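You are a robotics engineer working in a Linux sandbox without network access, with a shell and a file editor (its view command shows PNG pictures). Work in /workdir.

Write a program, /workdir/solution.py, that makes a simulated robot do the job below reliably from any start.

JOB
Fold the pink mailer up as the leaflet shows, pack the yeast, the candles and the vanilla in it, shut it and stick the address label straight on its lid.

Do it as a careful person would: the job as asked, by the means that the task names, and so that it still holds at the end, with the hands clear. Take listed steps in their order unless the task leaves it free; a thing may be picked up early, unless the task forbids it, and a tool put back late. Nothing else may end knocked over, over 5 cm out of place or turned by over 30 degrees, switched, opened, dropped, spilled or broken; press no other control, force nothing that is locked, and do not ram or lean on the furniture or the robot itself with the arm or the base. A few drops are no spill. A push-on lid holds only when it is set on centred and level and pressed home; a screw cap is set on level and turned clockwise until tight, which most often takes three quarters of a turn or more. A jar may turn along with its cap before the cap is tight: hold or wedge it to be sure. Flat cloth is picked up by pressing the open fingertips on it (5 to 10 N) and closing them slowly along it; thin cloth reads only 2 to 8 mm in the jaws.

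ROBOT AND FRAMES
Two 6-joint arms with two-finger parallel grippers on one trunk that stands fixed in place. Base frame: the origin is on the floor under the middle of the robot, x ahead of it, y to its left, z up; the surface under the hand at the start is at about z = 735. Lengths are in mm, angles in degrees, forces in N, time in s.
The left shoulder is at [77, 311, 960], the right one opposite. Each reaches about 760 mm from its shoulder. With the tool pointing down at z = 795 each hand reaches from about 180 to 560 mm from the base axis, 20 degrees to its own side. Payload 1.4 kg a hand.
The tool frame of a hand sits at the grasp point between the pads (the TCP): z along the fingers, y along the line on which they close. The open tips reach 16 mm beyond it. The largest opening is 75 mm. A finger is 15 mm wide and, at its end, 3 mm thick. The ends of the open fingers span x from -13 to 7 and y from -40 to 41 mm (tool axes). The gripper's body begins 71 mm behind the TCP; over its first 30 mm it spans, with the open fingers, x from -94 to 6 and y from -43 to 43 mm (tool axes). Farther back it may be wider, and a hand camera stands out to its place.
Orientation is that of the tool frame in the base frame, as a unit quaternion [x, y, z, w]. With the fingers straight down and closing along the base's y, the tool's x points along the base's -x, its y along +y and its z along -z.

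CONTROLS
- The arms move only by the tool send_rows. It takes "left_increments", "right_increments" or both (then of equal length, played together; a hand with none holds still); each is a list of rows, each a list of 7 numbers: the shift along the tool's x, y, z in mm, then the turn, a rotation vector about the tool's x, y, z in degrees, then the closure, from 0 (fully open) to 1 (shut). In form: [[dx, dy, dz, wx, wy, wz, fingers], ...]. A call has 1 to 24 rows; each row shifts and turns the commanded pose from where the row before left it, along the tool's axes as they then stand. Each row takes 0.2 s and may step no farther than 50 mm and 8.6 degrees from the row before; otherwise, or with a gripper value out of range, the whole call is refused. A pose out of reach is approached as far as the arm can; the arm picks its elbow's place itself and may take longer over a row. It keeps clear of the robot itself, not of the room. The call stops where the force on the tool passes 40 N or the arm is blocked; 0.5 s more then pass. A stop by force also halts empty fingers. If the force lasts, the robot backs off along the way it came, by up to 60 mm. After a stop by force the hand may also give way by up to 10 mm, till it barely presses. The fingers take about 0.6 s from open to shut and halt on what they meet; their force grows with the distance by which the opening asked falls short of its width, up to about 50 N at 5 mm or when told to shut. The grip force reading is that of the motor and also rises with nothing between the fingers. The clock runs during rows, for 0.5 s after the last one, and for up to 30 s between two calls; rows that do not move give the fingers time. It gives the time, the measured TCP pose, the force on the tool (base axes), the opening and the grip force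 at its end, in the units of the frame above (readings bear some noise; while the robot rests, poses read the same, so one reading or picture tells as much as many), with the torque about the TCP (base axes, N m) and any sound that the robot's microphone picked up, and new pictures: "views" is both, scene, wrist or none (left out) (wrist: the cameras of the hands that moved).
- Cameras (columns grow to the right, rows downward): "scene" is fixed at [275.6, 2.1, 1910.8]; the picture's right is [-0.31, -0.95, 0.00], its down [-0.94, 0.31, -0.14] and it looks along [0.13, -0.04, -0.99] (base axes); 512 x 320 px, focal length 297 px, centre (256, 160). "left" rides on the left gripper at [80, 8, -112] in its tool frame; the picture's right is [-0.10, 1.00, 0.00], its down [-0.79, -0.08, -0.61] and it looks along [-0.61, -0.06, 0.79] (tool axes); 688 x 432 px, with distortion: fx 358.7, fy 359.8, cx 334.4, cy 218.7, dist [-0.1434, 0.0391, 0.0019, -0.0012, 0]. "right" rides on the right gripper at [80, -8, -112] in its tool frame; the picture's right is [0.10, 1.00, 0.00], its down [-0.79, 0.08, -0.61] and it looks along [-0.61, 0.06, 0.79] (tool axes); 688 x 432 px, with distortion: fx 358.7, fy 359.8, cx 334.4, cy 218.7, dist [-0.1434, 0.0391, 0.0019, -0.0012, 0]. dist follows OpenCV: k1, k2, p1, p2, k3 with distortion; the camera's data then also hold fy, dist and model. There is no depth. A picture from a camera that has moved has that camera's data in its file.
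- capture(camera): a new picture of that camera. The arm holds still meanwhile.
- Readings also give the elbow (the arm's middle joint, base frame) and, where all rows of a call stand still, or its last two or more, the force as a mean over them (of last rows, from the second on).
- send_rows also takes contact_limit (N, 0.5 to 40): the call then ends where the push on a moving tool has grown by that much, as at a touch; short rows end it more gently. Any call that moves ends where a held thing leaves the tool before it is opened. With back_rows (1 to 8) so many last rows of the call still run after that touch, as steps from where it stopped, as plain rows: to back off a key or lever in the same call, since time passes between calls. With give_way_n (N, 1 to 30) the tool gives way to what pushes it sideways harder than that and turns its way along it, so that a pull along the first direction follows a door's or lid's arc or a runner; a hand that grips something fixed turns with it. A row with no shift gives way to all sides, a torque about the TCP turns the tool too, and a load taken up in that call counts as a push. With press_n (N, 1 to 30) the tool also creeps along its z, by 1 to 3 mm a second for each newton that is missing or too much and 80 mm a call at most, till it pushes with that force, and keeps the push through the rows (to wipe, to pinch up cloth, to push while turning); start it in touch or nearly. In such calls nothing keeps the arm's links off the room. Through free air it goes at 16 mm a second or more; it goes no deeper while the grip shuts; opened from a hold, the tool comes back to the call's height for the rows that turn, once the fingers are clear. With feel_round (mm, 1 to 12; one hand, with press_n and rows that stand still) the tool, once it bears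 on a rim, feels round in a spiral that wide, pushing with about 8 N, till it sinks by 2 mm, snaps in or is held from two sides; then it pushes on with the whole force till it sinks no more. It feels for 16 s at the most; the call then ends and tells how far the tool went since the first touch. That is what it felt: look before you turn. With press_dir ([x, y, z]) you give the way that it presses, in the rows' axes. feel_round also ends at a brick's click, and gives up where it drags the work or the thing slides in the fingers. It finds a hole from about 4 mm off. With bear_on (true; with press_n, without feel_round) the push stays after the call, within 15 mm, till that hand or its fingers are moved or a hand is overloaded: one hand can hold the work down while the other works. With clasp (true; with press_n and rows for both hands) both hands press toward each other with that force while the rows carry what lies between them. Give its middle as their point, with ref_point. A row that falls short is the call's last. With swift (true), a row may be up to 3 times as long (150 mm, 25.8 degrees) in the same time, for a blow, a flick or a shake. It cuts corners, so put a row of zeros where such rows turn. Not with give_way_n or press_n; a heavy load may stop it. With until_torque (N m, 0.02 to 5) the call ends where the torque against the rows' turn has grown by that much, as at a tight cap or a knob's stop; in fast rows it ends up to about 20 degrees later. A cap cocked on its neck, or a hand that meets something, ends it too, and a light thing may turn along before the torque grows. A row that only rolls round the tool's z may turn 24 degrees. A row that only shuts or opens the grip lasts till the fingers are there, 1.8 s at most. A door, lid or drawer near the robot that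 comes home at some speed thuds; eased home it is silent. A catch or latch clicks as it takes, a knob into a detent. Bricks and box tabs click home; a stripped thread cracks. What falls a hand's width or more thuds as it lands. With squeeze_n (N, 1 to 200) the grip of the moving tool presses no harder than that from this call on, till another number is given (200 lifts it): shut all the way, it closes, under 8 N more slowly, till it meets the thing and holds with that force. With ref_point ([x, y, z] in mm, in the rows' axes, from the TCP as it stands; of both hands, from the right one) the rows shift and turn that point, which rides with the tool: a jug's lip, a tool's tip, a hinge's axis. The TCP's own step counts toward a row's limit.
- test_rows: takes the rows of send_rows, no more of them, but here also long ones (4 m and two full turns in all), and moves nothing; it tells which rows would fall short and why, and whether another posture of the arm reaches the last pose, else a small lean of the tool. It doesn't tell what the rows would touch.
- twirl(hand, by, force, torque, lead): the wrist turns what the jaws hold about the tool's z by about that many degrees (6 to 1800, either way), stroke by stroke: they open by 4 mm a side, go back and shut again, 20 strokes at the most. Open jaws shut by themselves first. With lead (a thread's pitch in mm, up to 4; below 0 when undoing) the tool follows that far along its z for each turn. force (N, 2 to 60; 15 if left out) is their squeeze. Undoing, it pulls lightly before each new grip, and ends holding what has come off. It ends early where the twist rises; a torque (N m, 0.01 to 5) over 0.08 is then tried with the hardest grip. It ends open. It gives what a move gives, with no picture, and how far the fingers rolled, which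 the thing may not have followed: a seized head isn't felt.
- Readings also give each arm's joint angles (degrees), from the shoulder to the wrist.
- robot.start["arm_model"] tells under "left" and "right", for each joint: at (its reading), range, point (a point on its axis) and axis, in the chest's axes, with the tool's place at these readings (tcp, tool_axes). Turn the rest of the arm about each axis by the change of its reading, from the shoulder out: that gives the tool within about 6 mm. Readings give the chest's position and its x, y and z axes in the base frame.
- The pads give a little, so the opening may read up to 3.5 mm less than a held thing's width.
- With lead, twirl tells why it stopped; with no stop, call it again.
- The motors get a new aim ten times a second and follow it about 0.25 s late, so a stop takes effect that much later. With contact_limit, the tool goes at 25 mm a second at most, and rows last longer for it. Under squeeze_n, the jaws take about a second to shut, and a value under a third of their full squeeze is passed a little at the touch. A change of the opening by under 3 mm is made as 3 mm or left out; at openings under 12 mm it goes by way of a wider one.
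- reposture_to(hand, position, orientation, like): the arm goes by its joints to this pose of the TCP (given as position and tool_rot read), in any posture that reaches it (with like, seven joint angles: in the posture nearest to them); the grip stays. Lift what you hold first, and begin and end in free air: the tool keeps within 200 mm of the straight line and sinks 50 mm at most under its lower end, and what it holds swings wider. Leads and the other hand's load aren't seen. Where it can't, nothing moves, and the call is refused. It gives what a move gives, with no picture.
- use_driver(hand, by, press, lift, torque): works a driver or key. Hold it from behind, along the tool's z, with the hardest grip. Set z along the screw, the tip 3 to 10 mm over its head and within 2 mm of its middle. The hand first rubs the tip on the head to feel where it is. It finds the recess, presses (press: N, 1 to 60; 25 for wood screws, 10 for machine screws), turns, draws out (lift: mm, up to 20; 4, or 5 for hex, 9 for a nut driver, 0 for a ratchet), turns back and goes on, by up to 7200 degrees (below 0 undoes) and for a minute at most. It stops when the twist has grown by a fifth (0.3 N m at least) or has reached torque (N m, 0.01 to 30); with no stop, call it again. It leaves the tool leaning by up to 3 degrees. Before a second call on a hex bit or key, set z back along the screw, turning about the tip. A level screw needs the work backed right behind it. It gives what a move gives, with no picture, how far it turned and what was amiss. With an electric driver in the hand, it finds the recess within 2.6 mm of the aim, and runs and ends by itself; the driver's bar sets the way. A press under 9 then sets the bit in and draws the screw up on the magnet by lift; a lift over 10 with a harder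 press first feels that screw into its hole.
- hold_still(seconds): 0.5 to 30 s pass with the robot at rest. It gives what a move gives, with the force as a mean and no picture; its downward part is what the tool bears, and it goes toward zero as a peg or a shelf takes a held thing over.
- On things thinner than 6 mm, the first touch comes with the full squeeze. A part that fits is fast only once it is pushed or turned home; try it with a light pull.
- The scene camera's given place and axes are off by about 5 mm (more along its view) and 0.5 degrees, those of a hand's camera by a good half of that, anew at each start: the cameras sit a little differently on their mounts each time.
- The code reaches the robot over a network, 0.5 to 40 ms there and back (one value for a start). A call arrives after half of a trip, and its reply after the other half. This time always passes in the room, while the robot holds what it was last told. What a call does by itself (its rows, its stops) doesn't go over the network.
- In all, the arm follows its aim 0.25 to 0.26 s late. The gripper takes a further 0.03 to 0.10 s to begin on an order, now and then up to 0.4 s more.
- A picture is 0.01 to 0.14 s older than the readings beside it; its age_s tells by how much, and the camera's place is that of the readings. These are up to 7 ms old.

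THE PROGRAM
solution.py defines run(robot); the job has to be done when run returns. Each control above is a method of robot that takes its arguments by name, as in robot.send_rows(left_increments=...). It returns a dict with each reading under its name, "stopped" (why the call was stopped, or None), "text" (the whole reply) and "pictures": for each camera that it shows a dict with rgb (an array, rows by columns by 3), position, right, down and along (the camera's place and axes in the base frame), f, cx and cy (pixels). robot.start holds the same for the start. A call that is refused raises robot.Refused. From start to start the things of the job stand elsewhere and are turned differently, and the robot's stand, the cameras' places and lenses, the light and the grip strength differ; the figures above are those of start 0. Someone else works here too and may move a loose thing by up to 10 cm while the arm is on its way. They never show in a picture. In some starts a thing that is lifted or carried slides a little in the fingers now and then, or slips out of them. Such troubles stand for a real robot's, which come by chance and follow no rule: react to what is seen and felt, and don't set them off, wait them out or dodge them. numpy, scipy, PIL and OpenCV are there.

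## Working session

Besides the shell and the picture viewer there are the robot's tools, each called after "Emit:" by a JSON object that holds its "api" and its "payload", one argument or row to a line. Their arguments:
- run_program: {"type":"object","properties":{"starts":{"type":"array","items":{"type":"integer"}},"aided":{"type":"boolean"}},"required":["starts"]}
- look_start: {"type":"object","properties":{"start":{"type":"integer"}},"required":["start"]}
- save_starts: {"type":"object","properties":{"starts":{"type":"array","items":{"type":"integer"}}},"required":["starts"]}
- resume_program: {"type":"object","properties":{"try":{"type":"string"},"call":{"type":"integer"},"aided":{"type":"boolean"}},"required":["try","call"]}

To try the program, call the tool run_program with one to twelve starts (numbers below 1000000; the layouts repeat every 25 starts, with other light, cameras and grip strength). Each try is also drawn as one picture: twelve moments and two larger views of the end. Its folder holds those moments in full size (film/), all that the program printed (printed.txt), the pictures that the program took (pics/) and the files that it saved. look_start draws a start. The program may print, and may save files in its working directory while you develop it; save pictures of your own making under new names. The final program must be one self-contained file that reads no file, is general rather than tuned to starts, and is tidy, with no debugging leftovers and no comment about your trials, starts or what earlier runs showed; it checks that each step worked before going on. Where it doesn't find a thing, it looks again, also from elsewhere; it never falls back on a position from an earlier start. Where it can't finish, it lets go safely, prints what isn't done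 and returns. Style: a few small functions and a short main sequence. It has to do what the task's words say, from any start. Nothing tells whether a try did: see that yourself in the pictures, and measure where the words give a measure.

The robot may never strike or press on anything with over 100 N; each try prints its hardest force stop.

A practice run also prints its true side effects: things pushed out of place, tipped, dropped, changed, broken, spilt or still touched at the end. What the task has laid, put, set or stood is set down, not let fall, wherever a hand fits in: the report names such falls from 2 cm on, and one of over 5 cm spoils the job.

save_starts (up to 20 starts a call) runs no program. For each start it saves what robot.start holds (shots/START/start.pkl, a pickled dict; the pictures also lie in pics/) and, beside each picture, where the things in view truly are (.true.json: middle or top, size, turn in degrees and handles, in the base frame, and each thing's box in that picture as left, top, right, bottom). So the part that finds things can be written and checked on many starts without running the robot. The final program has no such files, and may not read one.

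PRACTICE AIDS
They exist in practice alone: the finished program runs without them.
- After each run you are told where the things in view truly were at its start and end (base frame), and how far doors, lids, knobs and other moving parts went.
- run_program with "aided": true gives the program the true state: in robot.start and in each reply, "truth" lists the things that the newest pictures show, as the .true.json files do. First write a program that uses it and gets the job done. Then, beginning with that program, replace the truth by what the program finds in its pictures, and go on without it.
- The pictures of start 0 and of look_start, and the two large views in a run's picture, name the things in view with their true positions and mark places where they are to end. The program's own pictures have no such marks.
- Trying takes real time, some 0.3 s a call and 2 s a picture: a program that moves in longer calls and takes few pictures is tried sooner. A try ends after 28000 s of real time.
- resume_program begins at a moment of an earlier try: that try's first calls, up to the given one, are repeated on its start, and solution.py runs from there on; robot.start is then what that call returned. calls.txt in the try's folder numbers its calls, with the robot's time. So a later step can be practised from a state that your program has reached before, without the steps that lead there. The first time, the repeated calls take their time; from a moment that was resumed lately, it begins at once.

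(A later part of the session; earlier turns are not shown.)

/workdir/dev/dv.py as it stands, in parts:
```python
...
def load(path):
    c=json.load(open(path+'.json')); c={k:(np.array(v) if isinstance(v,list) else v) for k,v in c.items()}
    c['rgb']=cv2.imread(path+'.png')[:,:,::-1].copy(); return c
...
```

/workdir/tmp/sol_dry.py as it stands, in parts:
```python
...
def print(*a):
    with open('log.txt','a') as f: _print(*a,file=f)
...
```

```bash
cd /workdir && sed -n 195,260p src/d_fold.py; cat src/h_main.py src/i_run.py
```

```text
    show(bot, arm, side, 'gripped')
    if arm.width < 1:
        raise Failed("the back ear was missed")
    bot.go(arm, at(85, 88, press=4), at(85.5, 88, press=11), step=4)
    show(bot, arm, side, 'anchored')


def seat(bot, arm, box):
    """Push the rolled-in wall flat with one finger, without pinching it, and press on its top with the palm till both tabs have clicked."""
    side = box.toward(arm)

    def at(height, out=0, press=0):
        return side((-42, 95.3, height), hand(180, -45, 0), (0, out, -press))

    arm.use((47, 0, -47))
    arm.bias *= 0
    for out in (7, 7, 8, 6, 9, 7, 8):
        with tolerating():
            bot.jaws(arm, 18, squeeze_n=200)
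            bot.go(arm, at(30, 3), step=5)
            tab(bot, arm, 'leant')
            bot.jaws(arm, 10.8)
            if 9.6 < arm.width < 12:
                bot.go(arm, at(17, out - 1, 4), at(17, out, 12), at(17, out, 29), step=3)
                bot.wait(2)
                tab(bot, arm, 'pressed')
                bot.go(arm, at(17, 1, 29), step=3)
                bot.wait(1.5)
                bot.go(arm, at(17, 0, 12), step=3)
        tab(bot, arm, 'eased')
        if bot.clicks >= 2:
            break
    else:
        raise Failed("the side wall's tabs did not click")
    with tolerating():
        bot.jaws(arm, 17)
        for out, press in ((0, 27), (-3, 30), (2, 31), (-3, 32), (0, 32)):  # rocking works tight tabs right home
            bot.go(arm, *[at(19, out, press)] * 3, step=3)
            tab(bot, arm, 'home')
        bot.go(arm, at(19, 0, 10), step=3)


def fold_side(bot, arm, box, outer, inner):
    """Raise a side wall whose two panels are bent by these angles, roll it in over the ears and lock it."""
    if outer < 8 and inner < 35:
        start, away = 14, 18 * Y
    else:
        start, away = outer - 13 + (inner if inner <= 70 else ROLLING - 100), vec(0, 14, 4)
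    stroke(bot, arm, box, "side", {"inner": inner}, start, 240, away)
    bot.go(arm, *[stroke_pose(box.toward(arm), "side", {"inner": inner}, 262)[0]] * 5, step=4, grip=1, squeeze_n=25)
    bot.jaws(arm, 0, squeeze_n=45)
    bot.wait(2)
    tab(bot, arm, 'pinched')
    if not 7 < arm.width < 12:
        raise Failed("the side wall did not roll in over the ears")
    seat(bot, arm, box)


# ---- The steps ----


LEFT, RIGHT, NEARER = 1, -1, 0
FRONT_GRIP = (-61.5, 45, 46), hand(90, 0, 48)


def crease_side(bot, arm, helper, box, attempt):
    lean = np.interp(box.state[0] - arm.cal[6], (325, 365), (-4, -15))  # more upright where the trunk is near
    crease(bot, arm, box.place, (9, 174), (0, 1), 67, hand(180, lean, 0), 42, attempt)


def lift_back(bot, arm, helper, box, attempt):
    """Raise the back wall and lid part way, which leaves room to push the mailer on from the robot."""
    if box["back"] < 13:
        if not crease(bot, arm, box.place, (65.5, 116), (1, 0), 65.5, hand(90, 0, 0), 52, attempt, by_ear=True):
            raise Failed("the back wall slipped out of the fingers")
    hold(bot, helper, box.place, (5, 10, CARD), hand(90, -20, 15))
    stroke(bot, arm, box.place, "back", {}, 10, 90, 40 * Y)
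    bot.wait(2)
    relax(bot, arm, box.place, "back", {}, 90, vec(0, 60, 20))


def crease_front(bot, arm, helper, box, attempt):
    crease(bot, arm, box.place, (-61.5, 60), (-1, 0), 69, hand(90, 0, 18), 41, attempt)


def raise_front(bot, arm, helper, box, attempt):
    top = 147 if box["front"] < 70 else 152
    hold(bot, helper, box.place, (32, 30, CARD), hand(90, 0, 35))
    stroke(bot, arm, box.place, "front", {}, max(12, box["front"] - 12), top, -20 * X)
    bot.wait(5)
    relax(bot, arm, box.place, "front", {}, top, vec(-15, 0, 20))
    box["front ear", LEFT] = box["front ear", RIGHT] = -14


def raise_back(bot, arm, helper, box, attempt):
    hold(bot, helper, box.place, (-5, 150, CARD), hand(180, 0, 40))
    stroke(bot, arm, box.place, "back", {}, box["back"] - 8, 136, 40 * Y)
    bot.wait(5)
    relax(bot, arm, box.place, "back", {}, 136, vec(0, 60, 20))


def turn_back_ear(bot, arm, helper, box, attempt):
    hold(bot, helper, box.place, (0, 22, CARD), hand(90, 0, 30), height=170)
    stroke(bot, arm, box.place, "back ear", {"back": 69}, -15, 157 + attempt / 3, vec(5, 45, 35))
    bot.wait(4)
    relax(bot, arm, box.place, "back ear", {"back": 69}, 157, vec(0, 30, 40))
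    box["back"] = 66


def turn_front_ear(bot, arm, helper, box, attempt):
    ear = box["front ear", arm.side]
    hold(bot, helper, box.place, (0, 135, CARD), hand(90, 0, 35), force=15)
    turn_ear(bot, arm, box.place, ear if ear > 45 else 0, attempt > 0 and ear <= 45)


def lock_side(bot, arm, helper, box, attempt):
    if attempt == 0:
        bot.clicks = 0
    if box["outer", helper.side] > 85:
        clamp(bot, helper, box.place, (-15, 95, 50), hand(180, -29, 0))
    else:
        anchor(bot, helper, box.place, box["back"])
    outer, inner = box["outer", arm.side], box["top", arm.side] + box["inner", arm.side]
    box["top", arm.side] = 30
    fold_side(bot, arm, box.place, outer, inner)
    for name in ("front ear", "back ear", "top"):
        box[name, arm.side] = 90
    box["front"] = box["back"] = 90


def turn_flap(bot, arm, helper, box, attempt):
    clamp(bot, helper, box.place, *FRONT_GRIP)
    bend_flap(bot, arm, box.place)
    box["lid"] = -9


def turn_wing(bot, arm, helper, box, attempt):
    clamp(bot, helper, box.place, *FRONT_GRIP)
    fold_wing(bot, arm, box.place)
    box["lid"] = -9


def shut(bot, arm, helper, box, attempt):
    if attempt % 2 and box["lid"] < 30:  # a wing may have caught on its wall
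        for pair in (bot.arms, bot.arms[::-1]):
            turn_wing(bot, *pair, box, attempt)
            for each in pair:
                let_go(bot, each)
            look(bot, box)
    shut_lid(bot, arm, box.place, box["lid"])


def hands(bot, box, side, attempt):
    """The hand that works on this side, and the one that helps. Where either will do, they change over after every two attempts."""
    nearer = LEFT if box.state[1] > bot.origin[1] else RIGHT
    return bot.arms[::side or nearer * (-1) ** (attempt // 2)]


def put_back(bot, arm, helper, table, attempt):
    """Bring the mailer back if it has strayed from where this arm can work on it. An open box is moved by its front wall."""
    box, slack = table.box, 1.5
    if box["front ear", RIGHT] > 60:  # once the ears are in, the hands lean toward the trunk and need more room there
        table.station[0] = arm.cal[6] + 415
        cramped = (box.place.toward(arm).world(120 * Y) - arm.cal[6:9]) @ (1, -0.12 * arm.side, 0) < 376
        slack = 1.5 if attempt or cramped else 4.5
    if at_station(table, slack) or box["lid"] > 15:
        return
    if max(box["outer", LEFT], box["outer", RIGHT]) < 10:
        bring_to_station(bot, table)
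        return
    with tolerating():
        clamp(bot, helper, box.place, *FRONT_GRIP)
        goal = Place(*table.station)
        bot.follow(helper, *[place.toward(helper)(*FRONT_GRIP, -2 * Z) for place in (box.place, goal, goal)], step=5)
        show(bot, helper, goal.toward(helper), 'put back')
    let_go(bot, helper)
    look(bot, box)


def folding(action, side, goals, least=None):
    """A step in which the hand on one side repeats an action that should leave some folds at these goals.

    It is done when a look shows the first of them bent by at least that angle. With no angle given, the action itself tells.
    """
    panel = next(iter(goals))

    def step(bot, table):
        box = table.box
        for attempt in range(12):
            put_back(bot, *hands(bot, box, side, attempt), table, attempt)
            arm, helper = hands(bot, box, side, attempt)
            sure = False
            with tolerating():
                action(bot, arm, helper, box, attempt)
                sure = not least
            let_go(bot, arm)
            let_go(bot, helper)
            for name, angle in goals.items():
                box[name] = angle
            look(bot, box, [] if sure else list(goals))
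            if sure or least and box[panel] >= least - 0.4 * attempt:
                if goals[panel] > 80:
                    box[panel] = goals[panel]
                return
        raise Failed(f"the fold stays at {box[panel]:.0f} degrees")

    return step


def settle(bot, table):
    bring_to_station(bot, table)
    calibrate(bot, table.box)


def push_on(bot, table):
    table.station[0] = bot.origin[0] + 408
    bring_to_station(bot, table)


def swing(bot, table):
    """Turn the shut box so that the label hand can meet it square."""
    table.station = vec(bot.origin[0] + 455, table.station[1] + 15, 24)
    bring_to_station(bot, table, 2.5)


def fetch_label(bot, table):
    """Bring the label over the box with the right hand; gives that hand's axes in the label's frame."""
    label, arm = table.label, bot.right
    for attempt in range(5):
        view = first(see_from(bot, arm, label.place.world(75 * Z), label.place(Z, hand(90, lean, 0)).R, (250,)) for lean in (-45, -30, -15, 0))
        if not spot(view, label, label.state[:2], 40, label.state[2] + np.arange(-20, 21, 10)):
            find(bot, table, label)
            if attempt == 0:
                continue
        cart(bot, label, 'label')
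        taking, R = pinch_axes(arm, label.place)
        print('skew', np.degrees(rotvec(taking @ hand(90, -45, 0).T)))
        with tolerating():
            take_label(bot, arm, label.place, taking)
        with tolerating():
            rise(bot, arm)
        bot.travel(arm, peeled(Place(*label_state(table.box)), R, 125, 72), grip=1)
        if not spot(see(bot), label, label.state[:2], 15, label.state[2:]):
            return R
    raise Failed("the label did not come off the feeder")


def label_box(bot, table):
    box, (left, right) = table.box, bot.arms
    R = fetch_label(bot, table)
    stick_label(bot, right, left, aim_label(bot, right, left, box, R), Place(*label_state(box)), R)
    lookout(bot, right, box)
    dab(bot, left, Place(*label_state(box)))
    look(bot, box)
    for arm in bot.arms:
        withdraw(bot, arm)
    stuck, wanted = Block("pale", 85, 60, 71, 71), label_state(box)
    seen = spot(overview(bot), stuck, wanted[:2], 25, wanted[2] + vec(-12, 0, 12))
    cart(bot, stuck, 'stuck')
    if not seen or abs(stuck.state[2] - wanted[2]) > 6:
        raise Failed("the label does not show straight on the lid")


STEPS = {
    "find the things": survey,
    "move the cartons aside": clear_station,
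    "lay the blank straight": settle,
    "crease the left wall": folding(crease_side, LEFT, {("inner", LEFT): 21}, 14),
    "crease the right wall": folding(crease_side, RIGHT, {("inner", RIGHT): 21}, 14),
    "lift the lid": folding(lift_back, NEARER, {"back": 41}, 30),
    "push the blank on": push_on,
    "crease the front wall": folding(crease_front, NEARER, {"front": 20}, 14),
    "raise the front wall": folding(raise_front, NEARER, {"front": 86}, 76),
    "raise the back wall": folding(raise_back, NEARER, {"back": 76}, 69),
    "turn in the left back ear": folding(turn_back_ear, LEFT, {("back ear", LEFT): 89}, 70),
    "turn in the right back ear": folding(turn_back_ear, RIGHT, {("back ear", RIGHT): 89}, 70),
    "turn in the left front ear": folding(turn_front_ear, LEFT, {("front ear", LEFT): 89}, 60),
    "turn in the right front ear": folding(turn_front_ear, RIGHT, {("front ear", RIGHT): 89}, 60),
    "lock the left wall": folding(lock_side, LEFT, {("outer", LEFT): 90, ("inner", LEFT): 90}),
    "lock the right wall": folding(lock_side, RIGHT, {("outer", RIGHT): 90, ("inner", RIGHT): 90}),
    "pack the cartons": pack,
    "bend the flap": folding(turn_flap, LEFT, {"flap": 66}, 42),
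    "fold the left wing": folding(turn_wing, LEFT, {("wing", LEFT): 90}, 76),
    "fold the right wing": folding(turn_wing, RIGHT, {("wing", RIGHT): 90}, 76),
    "shut the lid": folding(shut, NEARER, {"lid": 91, "flap": 88}, 87.5),
    "turn the box": swing,
    "stick on the label": label_box,
}


def run(robot):
    bot, table = Bot(robot), Table()
    for done, step in enumerate(STEPS.values()):
        try:
            step(bot, table)
        except Exception as trouble:
            print(f"Stopped: {trouble}. Not done: {', '.join(list(STEPS)[done:])}.")
            break
    else:
        print("The mailer is folded, packed, shut and labelled.")
    for action in (let_go, withdraw):
        for arm in bot.arms:
            with tolerating():
                action(bot, arm)
```

```bash
cd /workdir && cat > tmp/seq.py <<'E'
import cv2,glob,json,sys,numpy as np
r=sys.argv[1]; lo=int(sys.argv[2]); hi=int(sys.argv[3])
def crop(f,P,mm):
    c=json.load(open(f[:-4]+'.json')); im=cv2.imread(f); d=np.array(P)-c['position']; z=d@c['along']
    u,v=c['cx']+c['f']*(d@c['right'])/z,c['cy']+c['f']*(d@c['down'])/z; r=int(mm*c['f']/z)
    return cv2.resize(cv2.getRectSubPix(im,(2*r,2*r),(u,v)),(160,160),interpolation=cv2.INTER_CUBIC)
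A=sorted(glob.glob(r+'/pics/*_scene.png'),key=lambda f:int(f.split('/')[-1].split('_')[0]))[lo:hi or None]
T=[]
for f in A:
    t=crop(f,(440,-20,760),220); cv2.putText(t,f.split('/')[-1][:3],(4,18),0,.6,(0,0,0),2); T.append(t)
T+=[T[0]*0]*(-len(T)%8)
cv2.imwrite(sys.argv[4],np.vstack([np.hstack(T[i:i+8]) for i in range(0,len(T),8)]))
E
python3 tmp/seq.py runs/115_start234 -16 0 tmp/b1.png; python3 tmp/seq.py runs/115_start237 -16 0 tmp/b2.png; python3 tmp/seq.py runs/115_start240 0 0 tmp/c.png; python3 -c "
import cv2,numpy as np
cv2.imwrite('tmp/b.png',np.vstack([cv2.imread('tmp/b1.png'),cv2.imread('tmp/b2.png')]))"; awk '{print $4,$5,$6,$7}' runs/115_start240/calls.txt | sort | uniq -c
```

```text
    129 capture   
    111 hold_still   
    713 send_rows   
```

View /workdir/tmp/b.png

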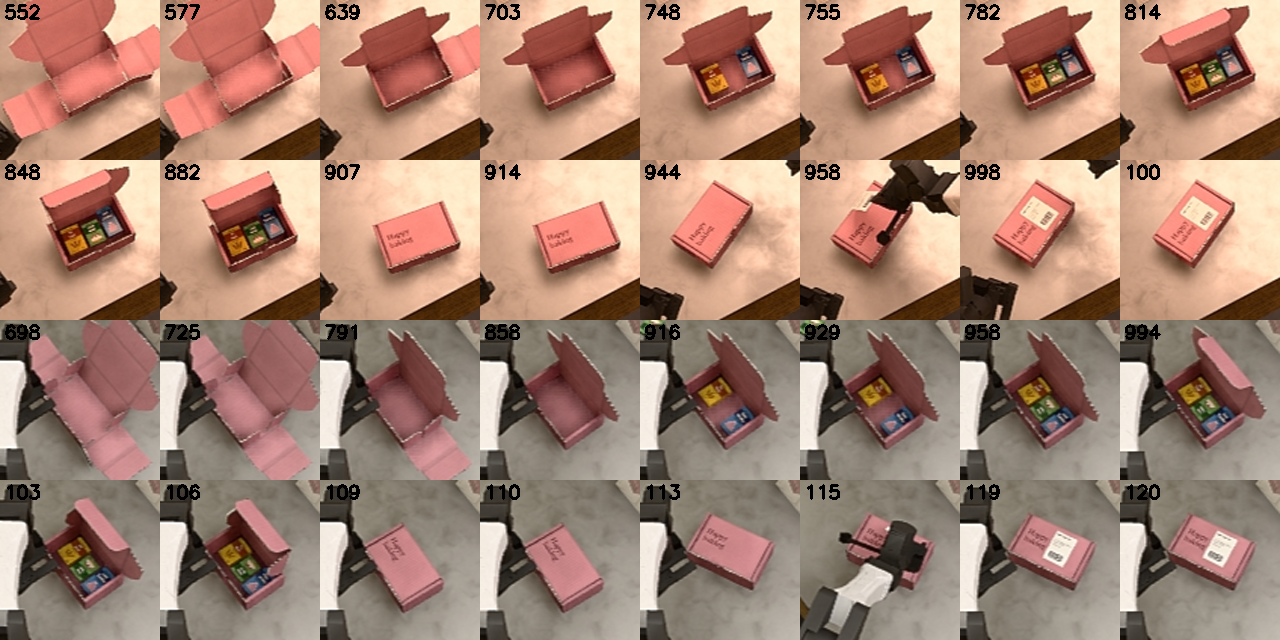

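View /workdir/tmp/c.png

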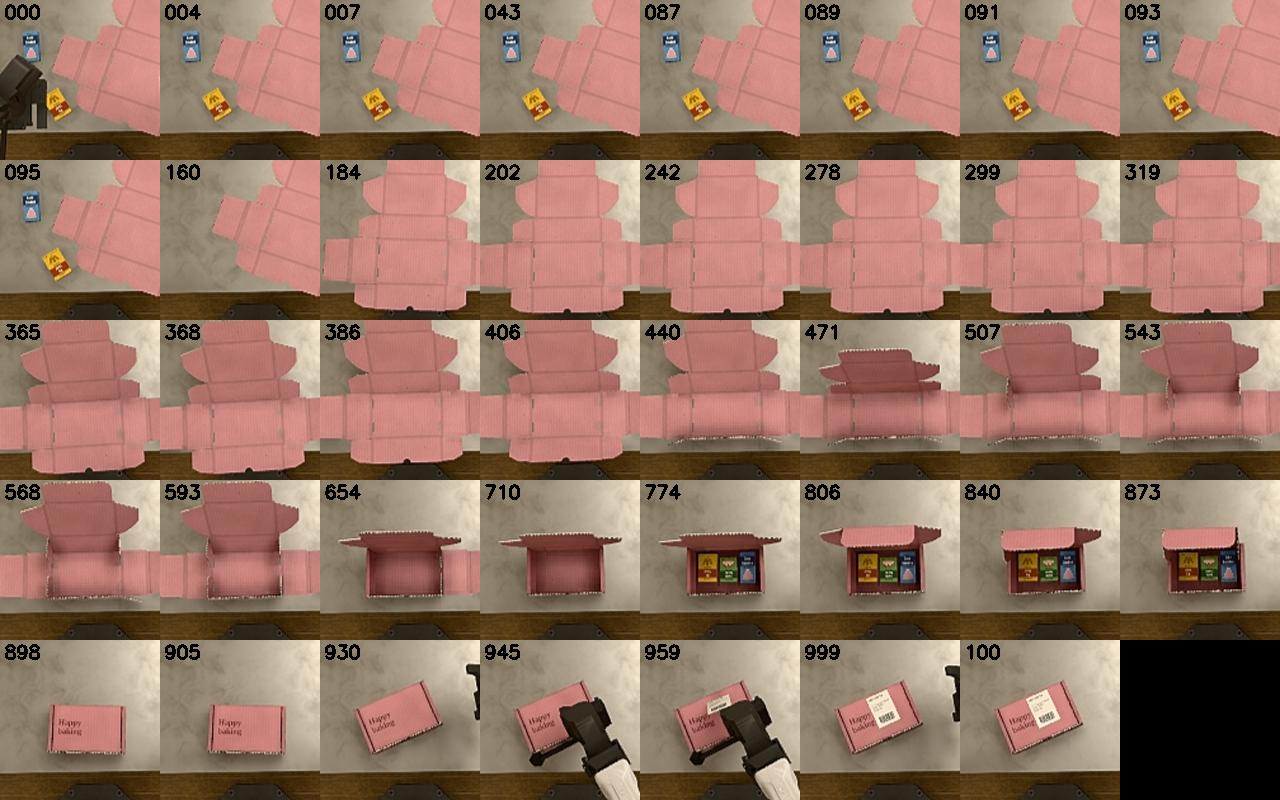

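```bash
cd /workdir && python3 - <<'E'
for s in (240,242,230):
    L=[l.split() for l in open(f'runs/115_start{s}/calls.txt')]
    t0=0; out=''
    for l in L:
        n,t,k=int(l[0]),float(l[1]),l[3]
        if n>len(L)-400:
            out+= (f'\n[{n}]C ' if k=='capture' else f'h{t-t0:.1f} ' if k=='hold_still' else f'{t-t0:.1f} ')
        t0=t
    print(s); print('\n'.join(x for x in out.split('\n') if len(x)>40))
E
cat src/g_label.py
```

```text
240
1.1 1.2 1.1 1.2 0.7 0.9 1.0 0.9 0.7 1.2 1.5 1.0 0.7 1.3 0.9 0.7 0.8 0.7 2.0 1.1 h2.5 1.3 1.0 1.3 1.7 3.1 h2.5 1.2 h2.0 1.9 1.4 2.1 1.4 1.5 1.5 1.4 2.3 1.4 1.3 1.5 1.4 1.5 1.3 1.6 1.3 4.2 h1.1 
[605]C 4.5 1.5 1.5 3.0 1.9 3.6 1.3 1.3 0.8 1.2 1.2 1.1 1.2 0.8 0.9 1.2 0.9 0.8 1.0 0.9 1.0 0.7 1.2 1.3 1.2 0.8 0.7 2.0 1.1 h2.5 2.0 1.0 1.9 1.4 3.8 h2.5 0.8 1.3 3.2 1.0 0.8 1.3 1.6 1.3 0.8 1.3 1.5 1.2 4.1 h1.1 
[663]C 1.5 1.2 1.1 1.7 3.4 0.9 0.9 2.2 2.9 0.8 1.5 1.0 1.3 1.1 1.2 1.8 1.4 h1.0 
[682]C 1.6 1.1 1.4 3.1 1.1 1.0 1.3 3.2 0.7 1.6 1.1 1.3 1.2 1.1 1.9 1.6 h1.0 
[700]C 1.4 1.1 1.4 2.9 1.2 0.9 1.3 3.0 0.7 1.6 1.1 1.3 1.2 1.1 1.9 1.2 3.5 h1.1 
[723]C 2.3 1.5 1.6 1.5 2.7 2.0 2.1 1.4 1.1 4.2 1.3 1.3 1.4 1.1 1.1 h3.6 1.5 1.4 1.5 1.1 1.0 1.9 1.3 1.6 1.3 4.1 h1.0 
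[755]C 2.5 1.5 1.6 1.5 2.8 1.9 5.4 0.7 2.1 1.2 1.1 1.1 1.1 1.2 0.9 0.9 1.6 h3.5 1.1 1.4 1.7 1.0 1.9 1.3 1.6 1.3 5.4 0.7 h1.0 
[789]C 2.4 1.6 1.5 2.7 2.0 5.3 1.3 2.1 1.0 0.9 1.2 1.2 0.9 1.0 0.9 1.7 h3.6 1.1 1.3 1.8 0.9 2.0 1.3 1.5 1.4 1.5 h1.0 
[822]C 3.2 1.1 1.2 1.9 1.8 1.2 1.6 1.5 1.3 1.1 1.2 1.4 1.2 0.9 1.1 1.4 h5.5 2.5 0.8 h1.0 
[854]C 2.2 1.0 1.9 2.1 0.9 1.9 1.0 1.1 1.0 1.1 0.9 1.0 0.9 1.0 1.5 3.6 1.5 3.4 2.9 h1.0 
[883]C 1.5 1.6 1.5 0.8 1.3 2.1 1.8 2.5 1.0 3.1 
[897]C 1.2 0.9 1.5 0.8 1.3 2.1 1.8 2.5 0.9 3.2 
[918]C 0.9 0.9 2.5 3.8 1.1 0.9 1.0 2.1 1.8 2.7 1.1 5.5 2.3 h1.1 
[933]C 2.9 3.4 3.1 3.2 3.1 3.2 3.1 2.0 3.3 h1.0 
242
1.7 1.5 3.1 2.5 3.5 1.3 1.3 0.7 1.1 1.2 1.1 1.1 1.2 1.0 1.1 0.9 0.7 1.3 0.7 1.0 0.9 1.2 1.3 1.2 0.7 0.7 0.7 2.0 1.2 h2.5 1.1 0.9 1.3 1.5 3.4 h2.5 1.1 h2.0 1.9 1.3 2.2 1.3 1.5 1.6 1.3 2.3 1.3 1.3 1.5 1.4 1.7 1.3 1.5 1.4 4.3 h1.0 
[583]C 4.7 1.5 1.6 2.7 1.9 3.4 1.3 1.3 0.7 1.1 1.2 1.1 1.2 1.2 1.0 1.1 0.9 0.9 1.0 0.9 1.4 1.2 1.4 1.2 1.2 1.2 0.8 1.9 1.2 h2.5 2.2 0.9 1.6 0.9 1.5 3.7 h2.5 1.1 h2.0 2.0 1.1 2.1 1.3 1.5 1.6 1.3 2.3 1.3 1.4 1.5 1.3 2.0 1.3 1.5 1.1 4.6 h1.0 
[648]C 1.6 1.3 1.2 1.3 2.9 1.1 0.9 1.9 3.0 0.7 1.5 1.2 1.3 1.1 1.1 1.8 1.4 h1.0 
[667]C 1.5 1.1 1.2 1.3 3.1 1.1 0.9 2.0 3.1 0.7 1.6 1.1 1.1 1.1 1.1 2.0 1.5 h1.0 
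[686]C 1.6 1.1 1.1 1.3 3.1 0.9 1.0 1.6 2.9 0.7 1.6 1.1 1.3 1.1 1.1 2.0 1.1 3.7 h1.0 
[710]C 2.2 1.5 1.5 2.7 2.0 2.1 1.3 1.1 1.2 4.3 1.3 1.3 1.3 1.2 1.1 h3.5 1.7 1.3 1.5 1.2 0.9 1.9 1.3 1.6 1.3 3.5 h1.0 
[742]C 2.4 1.6 1.5 1.5 2.7 2.0 5.3 1.0 2.1 1.2 1.1 0.9 1.1 0.9 0.9 1.1 1.4 h3.5 1.6 1.3 1.8 0.9 1.9 1.4 1.6 1.3 5.4 0.9 h1.0 
[776]C 2.5 1.5 1.6 1.5 2.7 1.9 5.4 0.9 2.3 0.9 1.2 0.9 1.1 1.1 1.0 0.9 2.0 h3.5 1.1 1.3 1.8 0.9 1.9 1.3 1.6 1.3 1.6 h1.0 
[810]C 3.8 1.3 1.1 1.9 1.8 1.2 1.5 1.3 1.1 1.7 1.1 1.1 1.1 0.7 0.9 1.3 h5.6 2.5 2.1 h1.0 
[842]C 2.3 1.6 1.9 1.8 1.0 1.9 0.9 0.9 0.9 0.9 1.1 0.9 0.9 0.9 1.6 3.5 1.5 3.8 2.6 h1.0 
[871]C 1.8 0.9 1.4 0.7 1.1 2.1 1.7 2.5 1.0 2.7 
[887]C 0.8 1.1 2.5 3.5 1.3 0.9 0.9 2.3 1.3 2.8 1.1 5.4 2.4 h1.0 
[902]C 2.9 3.1 3.1 3.0 2.9 2.9 2.9 2.0 3.3 h1.0 
230
1.2 1.1 1.1 1.3 1.2 1.0 1.1 0.9 0.8 0.9 1.5 0.9 1.3 1.2 1.3 1.2 0.7 0.8 2.1 1.2 h2.5 1.1 0.9 1.6 1.4 3.7 h2.5 1.1 h2.1 1.9 1.3 2.2 1.3 1.5 1.6 1.3 2.4 1.3 1.3 1.6 1.3 1.6 1.3 1.5 1.4 4.2 h1.0 
[583]C 4.3 1.5 1.6 1.5 2.7 2.1 3.9 1.3 1.3 0.8 1.1 1.0 1.1 1.2 1.2 0.9 1.2 0.9 0.7 1.0 0.9 1.0 0.7 1.3 0.7 1.2 0.8 0.9 2.0 1.1 h2.5 1.3 1.0 1.1 1.8 1.6 3.0 h2.5 1.1 h2.1 1.9 1.3 2.2 1.3 1.5 1.6 1.3 2.4 1.3 1.3 1.6 1.3 1.9 1.4 1.5 1.2 4.1 h1.0 
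[649]C 1.6 1.3 1.1 1.4 3.1 1.2 0.9 1.4 2.9 0.7 1.6 1.1 1.4 1.4 1.1 1.8 1.3 h1.1 
[668]C 1.6 1.3 1.1 1.2 3.1 1.2 0.9 2.0 3.1 0.7 1.6 1.1 1.3 1.2 1.1 2.0 3.1 h1.0 
[687]C 1.6 1.1 1.3 1.2 3.1 0.9 1.0 2.7 3.0 0.7 1.5 1.2 1.1 1.1 1.2 1.9 1.2 3.5 h1.1 
[711]C 2.2 1.6 1.5 1.6 2.9 1.9 2.2 1.3 1.4 4.3 1.4 1.3 1.3 1.2 1.1 h3.5 1.6 1.3 1.6 1.1 0.9 2.0 1.3 1.5 1.4 3.9 h1.1 
[743]C 2.5 1.5 1.6 1.5 3.2 1.9 5.4 0.8 2.1 1.0 1.1 0.9 1.4 0.9 1.0 0.9 1.6 h3.5 1.1 1.3 1.8 0.9 2.0 1.3 1.6 1.3 5.4 0.7 h1.0 
[777]C 2.6 1.5 1.6 2.9 2.0 5.5 1.1 2.2 1.1 1.2 0.9 1.2 0.9 0.9 1.0 1.5 h3.5 1.1 1.4 1.7 1.0 1.9 1.3 1.6 1.3 1.6 h1.0 
[810]C 3.4 1.1 1.1 1.8 1.8 1.7 1.1 1.3 1.4 1.1 1.2 1.1 1.3 0.8 1.0 1.5 h5.6 2.5 0.7 h1.1 
[842]C 2.2 1.0 1.9 2.1 1.3 2.0 0.9 1.4 0.9 1.1 0.8 0.7 0.7 0.8 1.1 1.2 0.7 0.9 1.6 3.7 1.6 3.5 3.0 h1.0 
[875]C 0.9 1.5 1.4 0.7 1.3 2.2 1.7 2.5 1.0 2.9 
[896]C 0.8 1.0 2.5 2.8 1.2 0.9 0.9 2.4 1.3 2.8 1.1 5.4 2.1 h1.0 
[911]C 3.2 3.0 2.9 3.0 3.1 2.9 3.0 1.9 3.2 h1.0 


# ---- The label ----


DABBING = hand(170, -5, 35)


def pinch_axes(arm, label):
    """The hand's axes for taking the label, and for laying it: fingers along it, as little steeper or askew as the arm needs."""

    def axes(lean, skew):
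        return hand(90, lean, 0) @ turn(Y, skew)

    choices = [(lean, skew) for skew in (0, 8, -8, 16, -16) for lean in (-45, -40, -35)]
    lean, skew = max(choices, key=lambda choice: min(7, *(arm.room(label((-55, 0, z), axes(*choice))) for z in (75, 130))))
    return axes(lean, skew), axes(-45, skew)


def peeled(place, R, length, height):
    """The hand's pose when that much of the label hangs free between the fingertips and a surface."""
    return place((-28 + 0.29 * length, 0, height + 0.71 * length), R)


def take_label(bot, arm, label, R):
    """Bend the label's free end up with one finger, pinch it and peel it off the feeder."""
    arm.use()
    bot.travel(arm, label((-55, 0, 130), R), grip=1 - 32 / 75)
    bot.go(arm, label((-55, 0, 75), R))
    arm.sync()
    bot.follow(arm, *[peeled(label, R, 0, 75)] * 2)
    lab(bot, arm, label, 'at')
    bot.go(arm, *[peeled(label, R, 14, 75)] * 2, step=5, grip=1 - 14 / 75)
    lab(bot, arm, label, 'bent')
    bot.jaws(arm, 0, rows=6, squeeze_n=30)
    lab(bot, arm, label, 'shut')
    bot.go(arm, peeled(label, R, 50, 75), step=5)
    lab(bot, arm, label, 'peel')
    bot.go(arm, peeled(label, R, 110, 75), step=5)
    lab(bot, arm, label, 'peeled')


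def label_state(box):
    """Where the leaflet shows the label on the lid."""
    return np.r_[box.place.world(-21 * Y)[:2], box.state[2]]


def aim_label(bot, arm, helper, box, R):
    """Shift and turn the label over the lid till the helper's camera shows it square over its place; gives the hand's frame for it."""
    aim = label_state(box)
    for _ in range(3):
        bot.follow(arm, *[peeled(Place(*aim), R, 105, 72)] * 2)
        lab(bot, arm, Place(*label_state(box)), 'over')
        postures = (hand(255, 0, 40), hand(235, 0, 35), hand(205, -10, 25))
        view = first(see_from(bot, helper, Place(*aim).world((25, 0, 100)), posture, (300, 280)) for posture in postures)
        if not (view and locate(box, [view], ())):
            break
        label, wanted = HangingLabel(), label_state(box)
        if not spot(view, label, wanted[:2], 25, wanted[2] + vec(-8, 0, 8), (10, 10, 8, 3, 3, 5)):
            break
        off = np.clip(wanted - label.state[:3], -10, 10)
        print('hanging', off, label.state[3:])
        aim += off
        if norm(off / (3, 3, 1)) < 1.5:
            break
    keep(bot, 'held', box)
    return Place(*aim)


def stick_label(bot, arm, helper, aim, spot, R):
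    """Lay the label on the lid from its far end, have the helper pin it there, and draw the fingers off it."""
    bot.follow(arm, peeled(aim, R, 100, 72), peeled(aim, R, 82, 72))
    bot.go(arm, peeled(aim, R, 18, 72), step=5)
    lab(bot, arm, spot, 'laid')
    helper.use()
    bot.travel(helper, spot((28, 0, 150), DABBING), grip=1)
    bot.land(helper, spot((28, 0, 90), DABBING))
    bot.go(helper, spot((28, 0, 72), DABBING), spot((28, 0, 72), DABBING, -8 * Z), step=5)
    lab(bot, helper, spot, 'pinned')
    bot.jaws(arm, 20, squeeze_n=200)
    p, R, _ = arm.aim
    bot.go(arm, Pose(p + spot.axes @ vec(-50, 0, 15), R), step=5)
    rise(bot, arm)
    lab(bot, arm, spot, 'off')


def dab(bot, arm, spot):
    """Press the label down along its length with closed fingers."""
    R = DABBING
    arm.bias *= 0
    for x in (36, 18, 7, -4, -15, -26, -37):
        top = vec(x, 0, 72)
        bot.go(arm, Pose(arm.pose.p + 8 * Z, arm.aim.R), spot(top + 8 * Z, R), spot(top, R), spot(top, R, -9 * Z), step=5)
    rise(bot, arm)
    lab(bot, arm, spot, 'dabbed')
```

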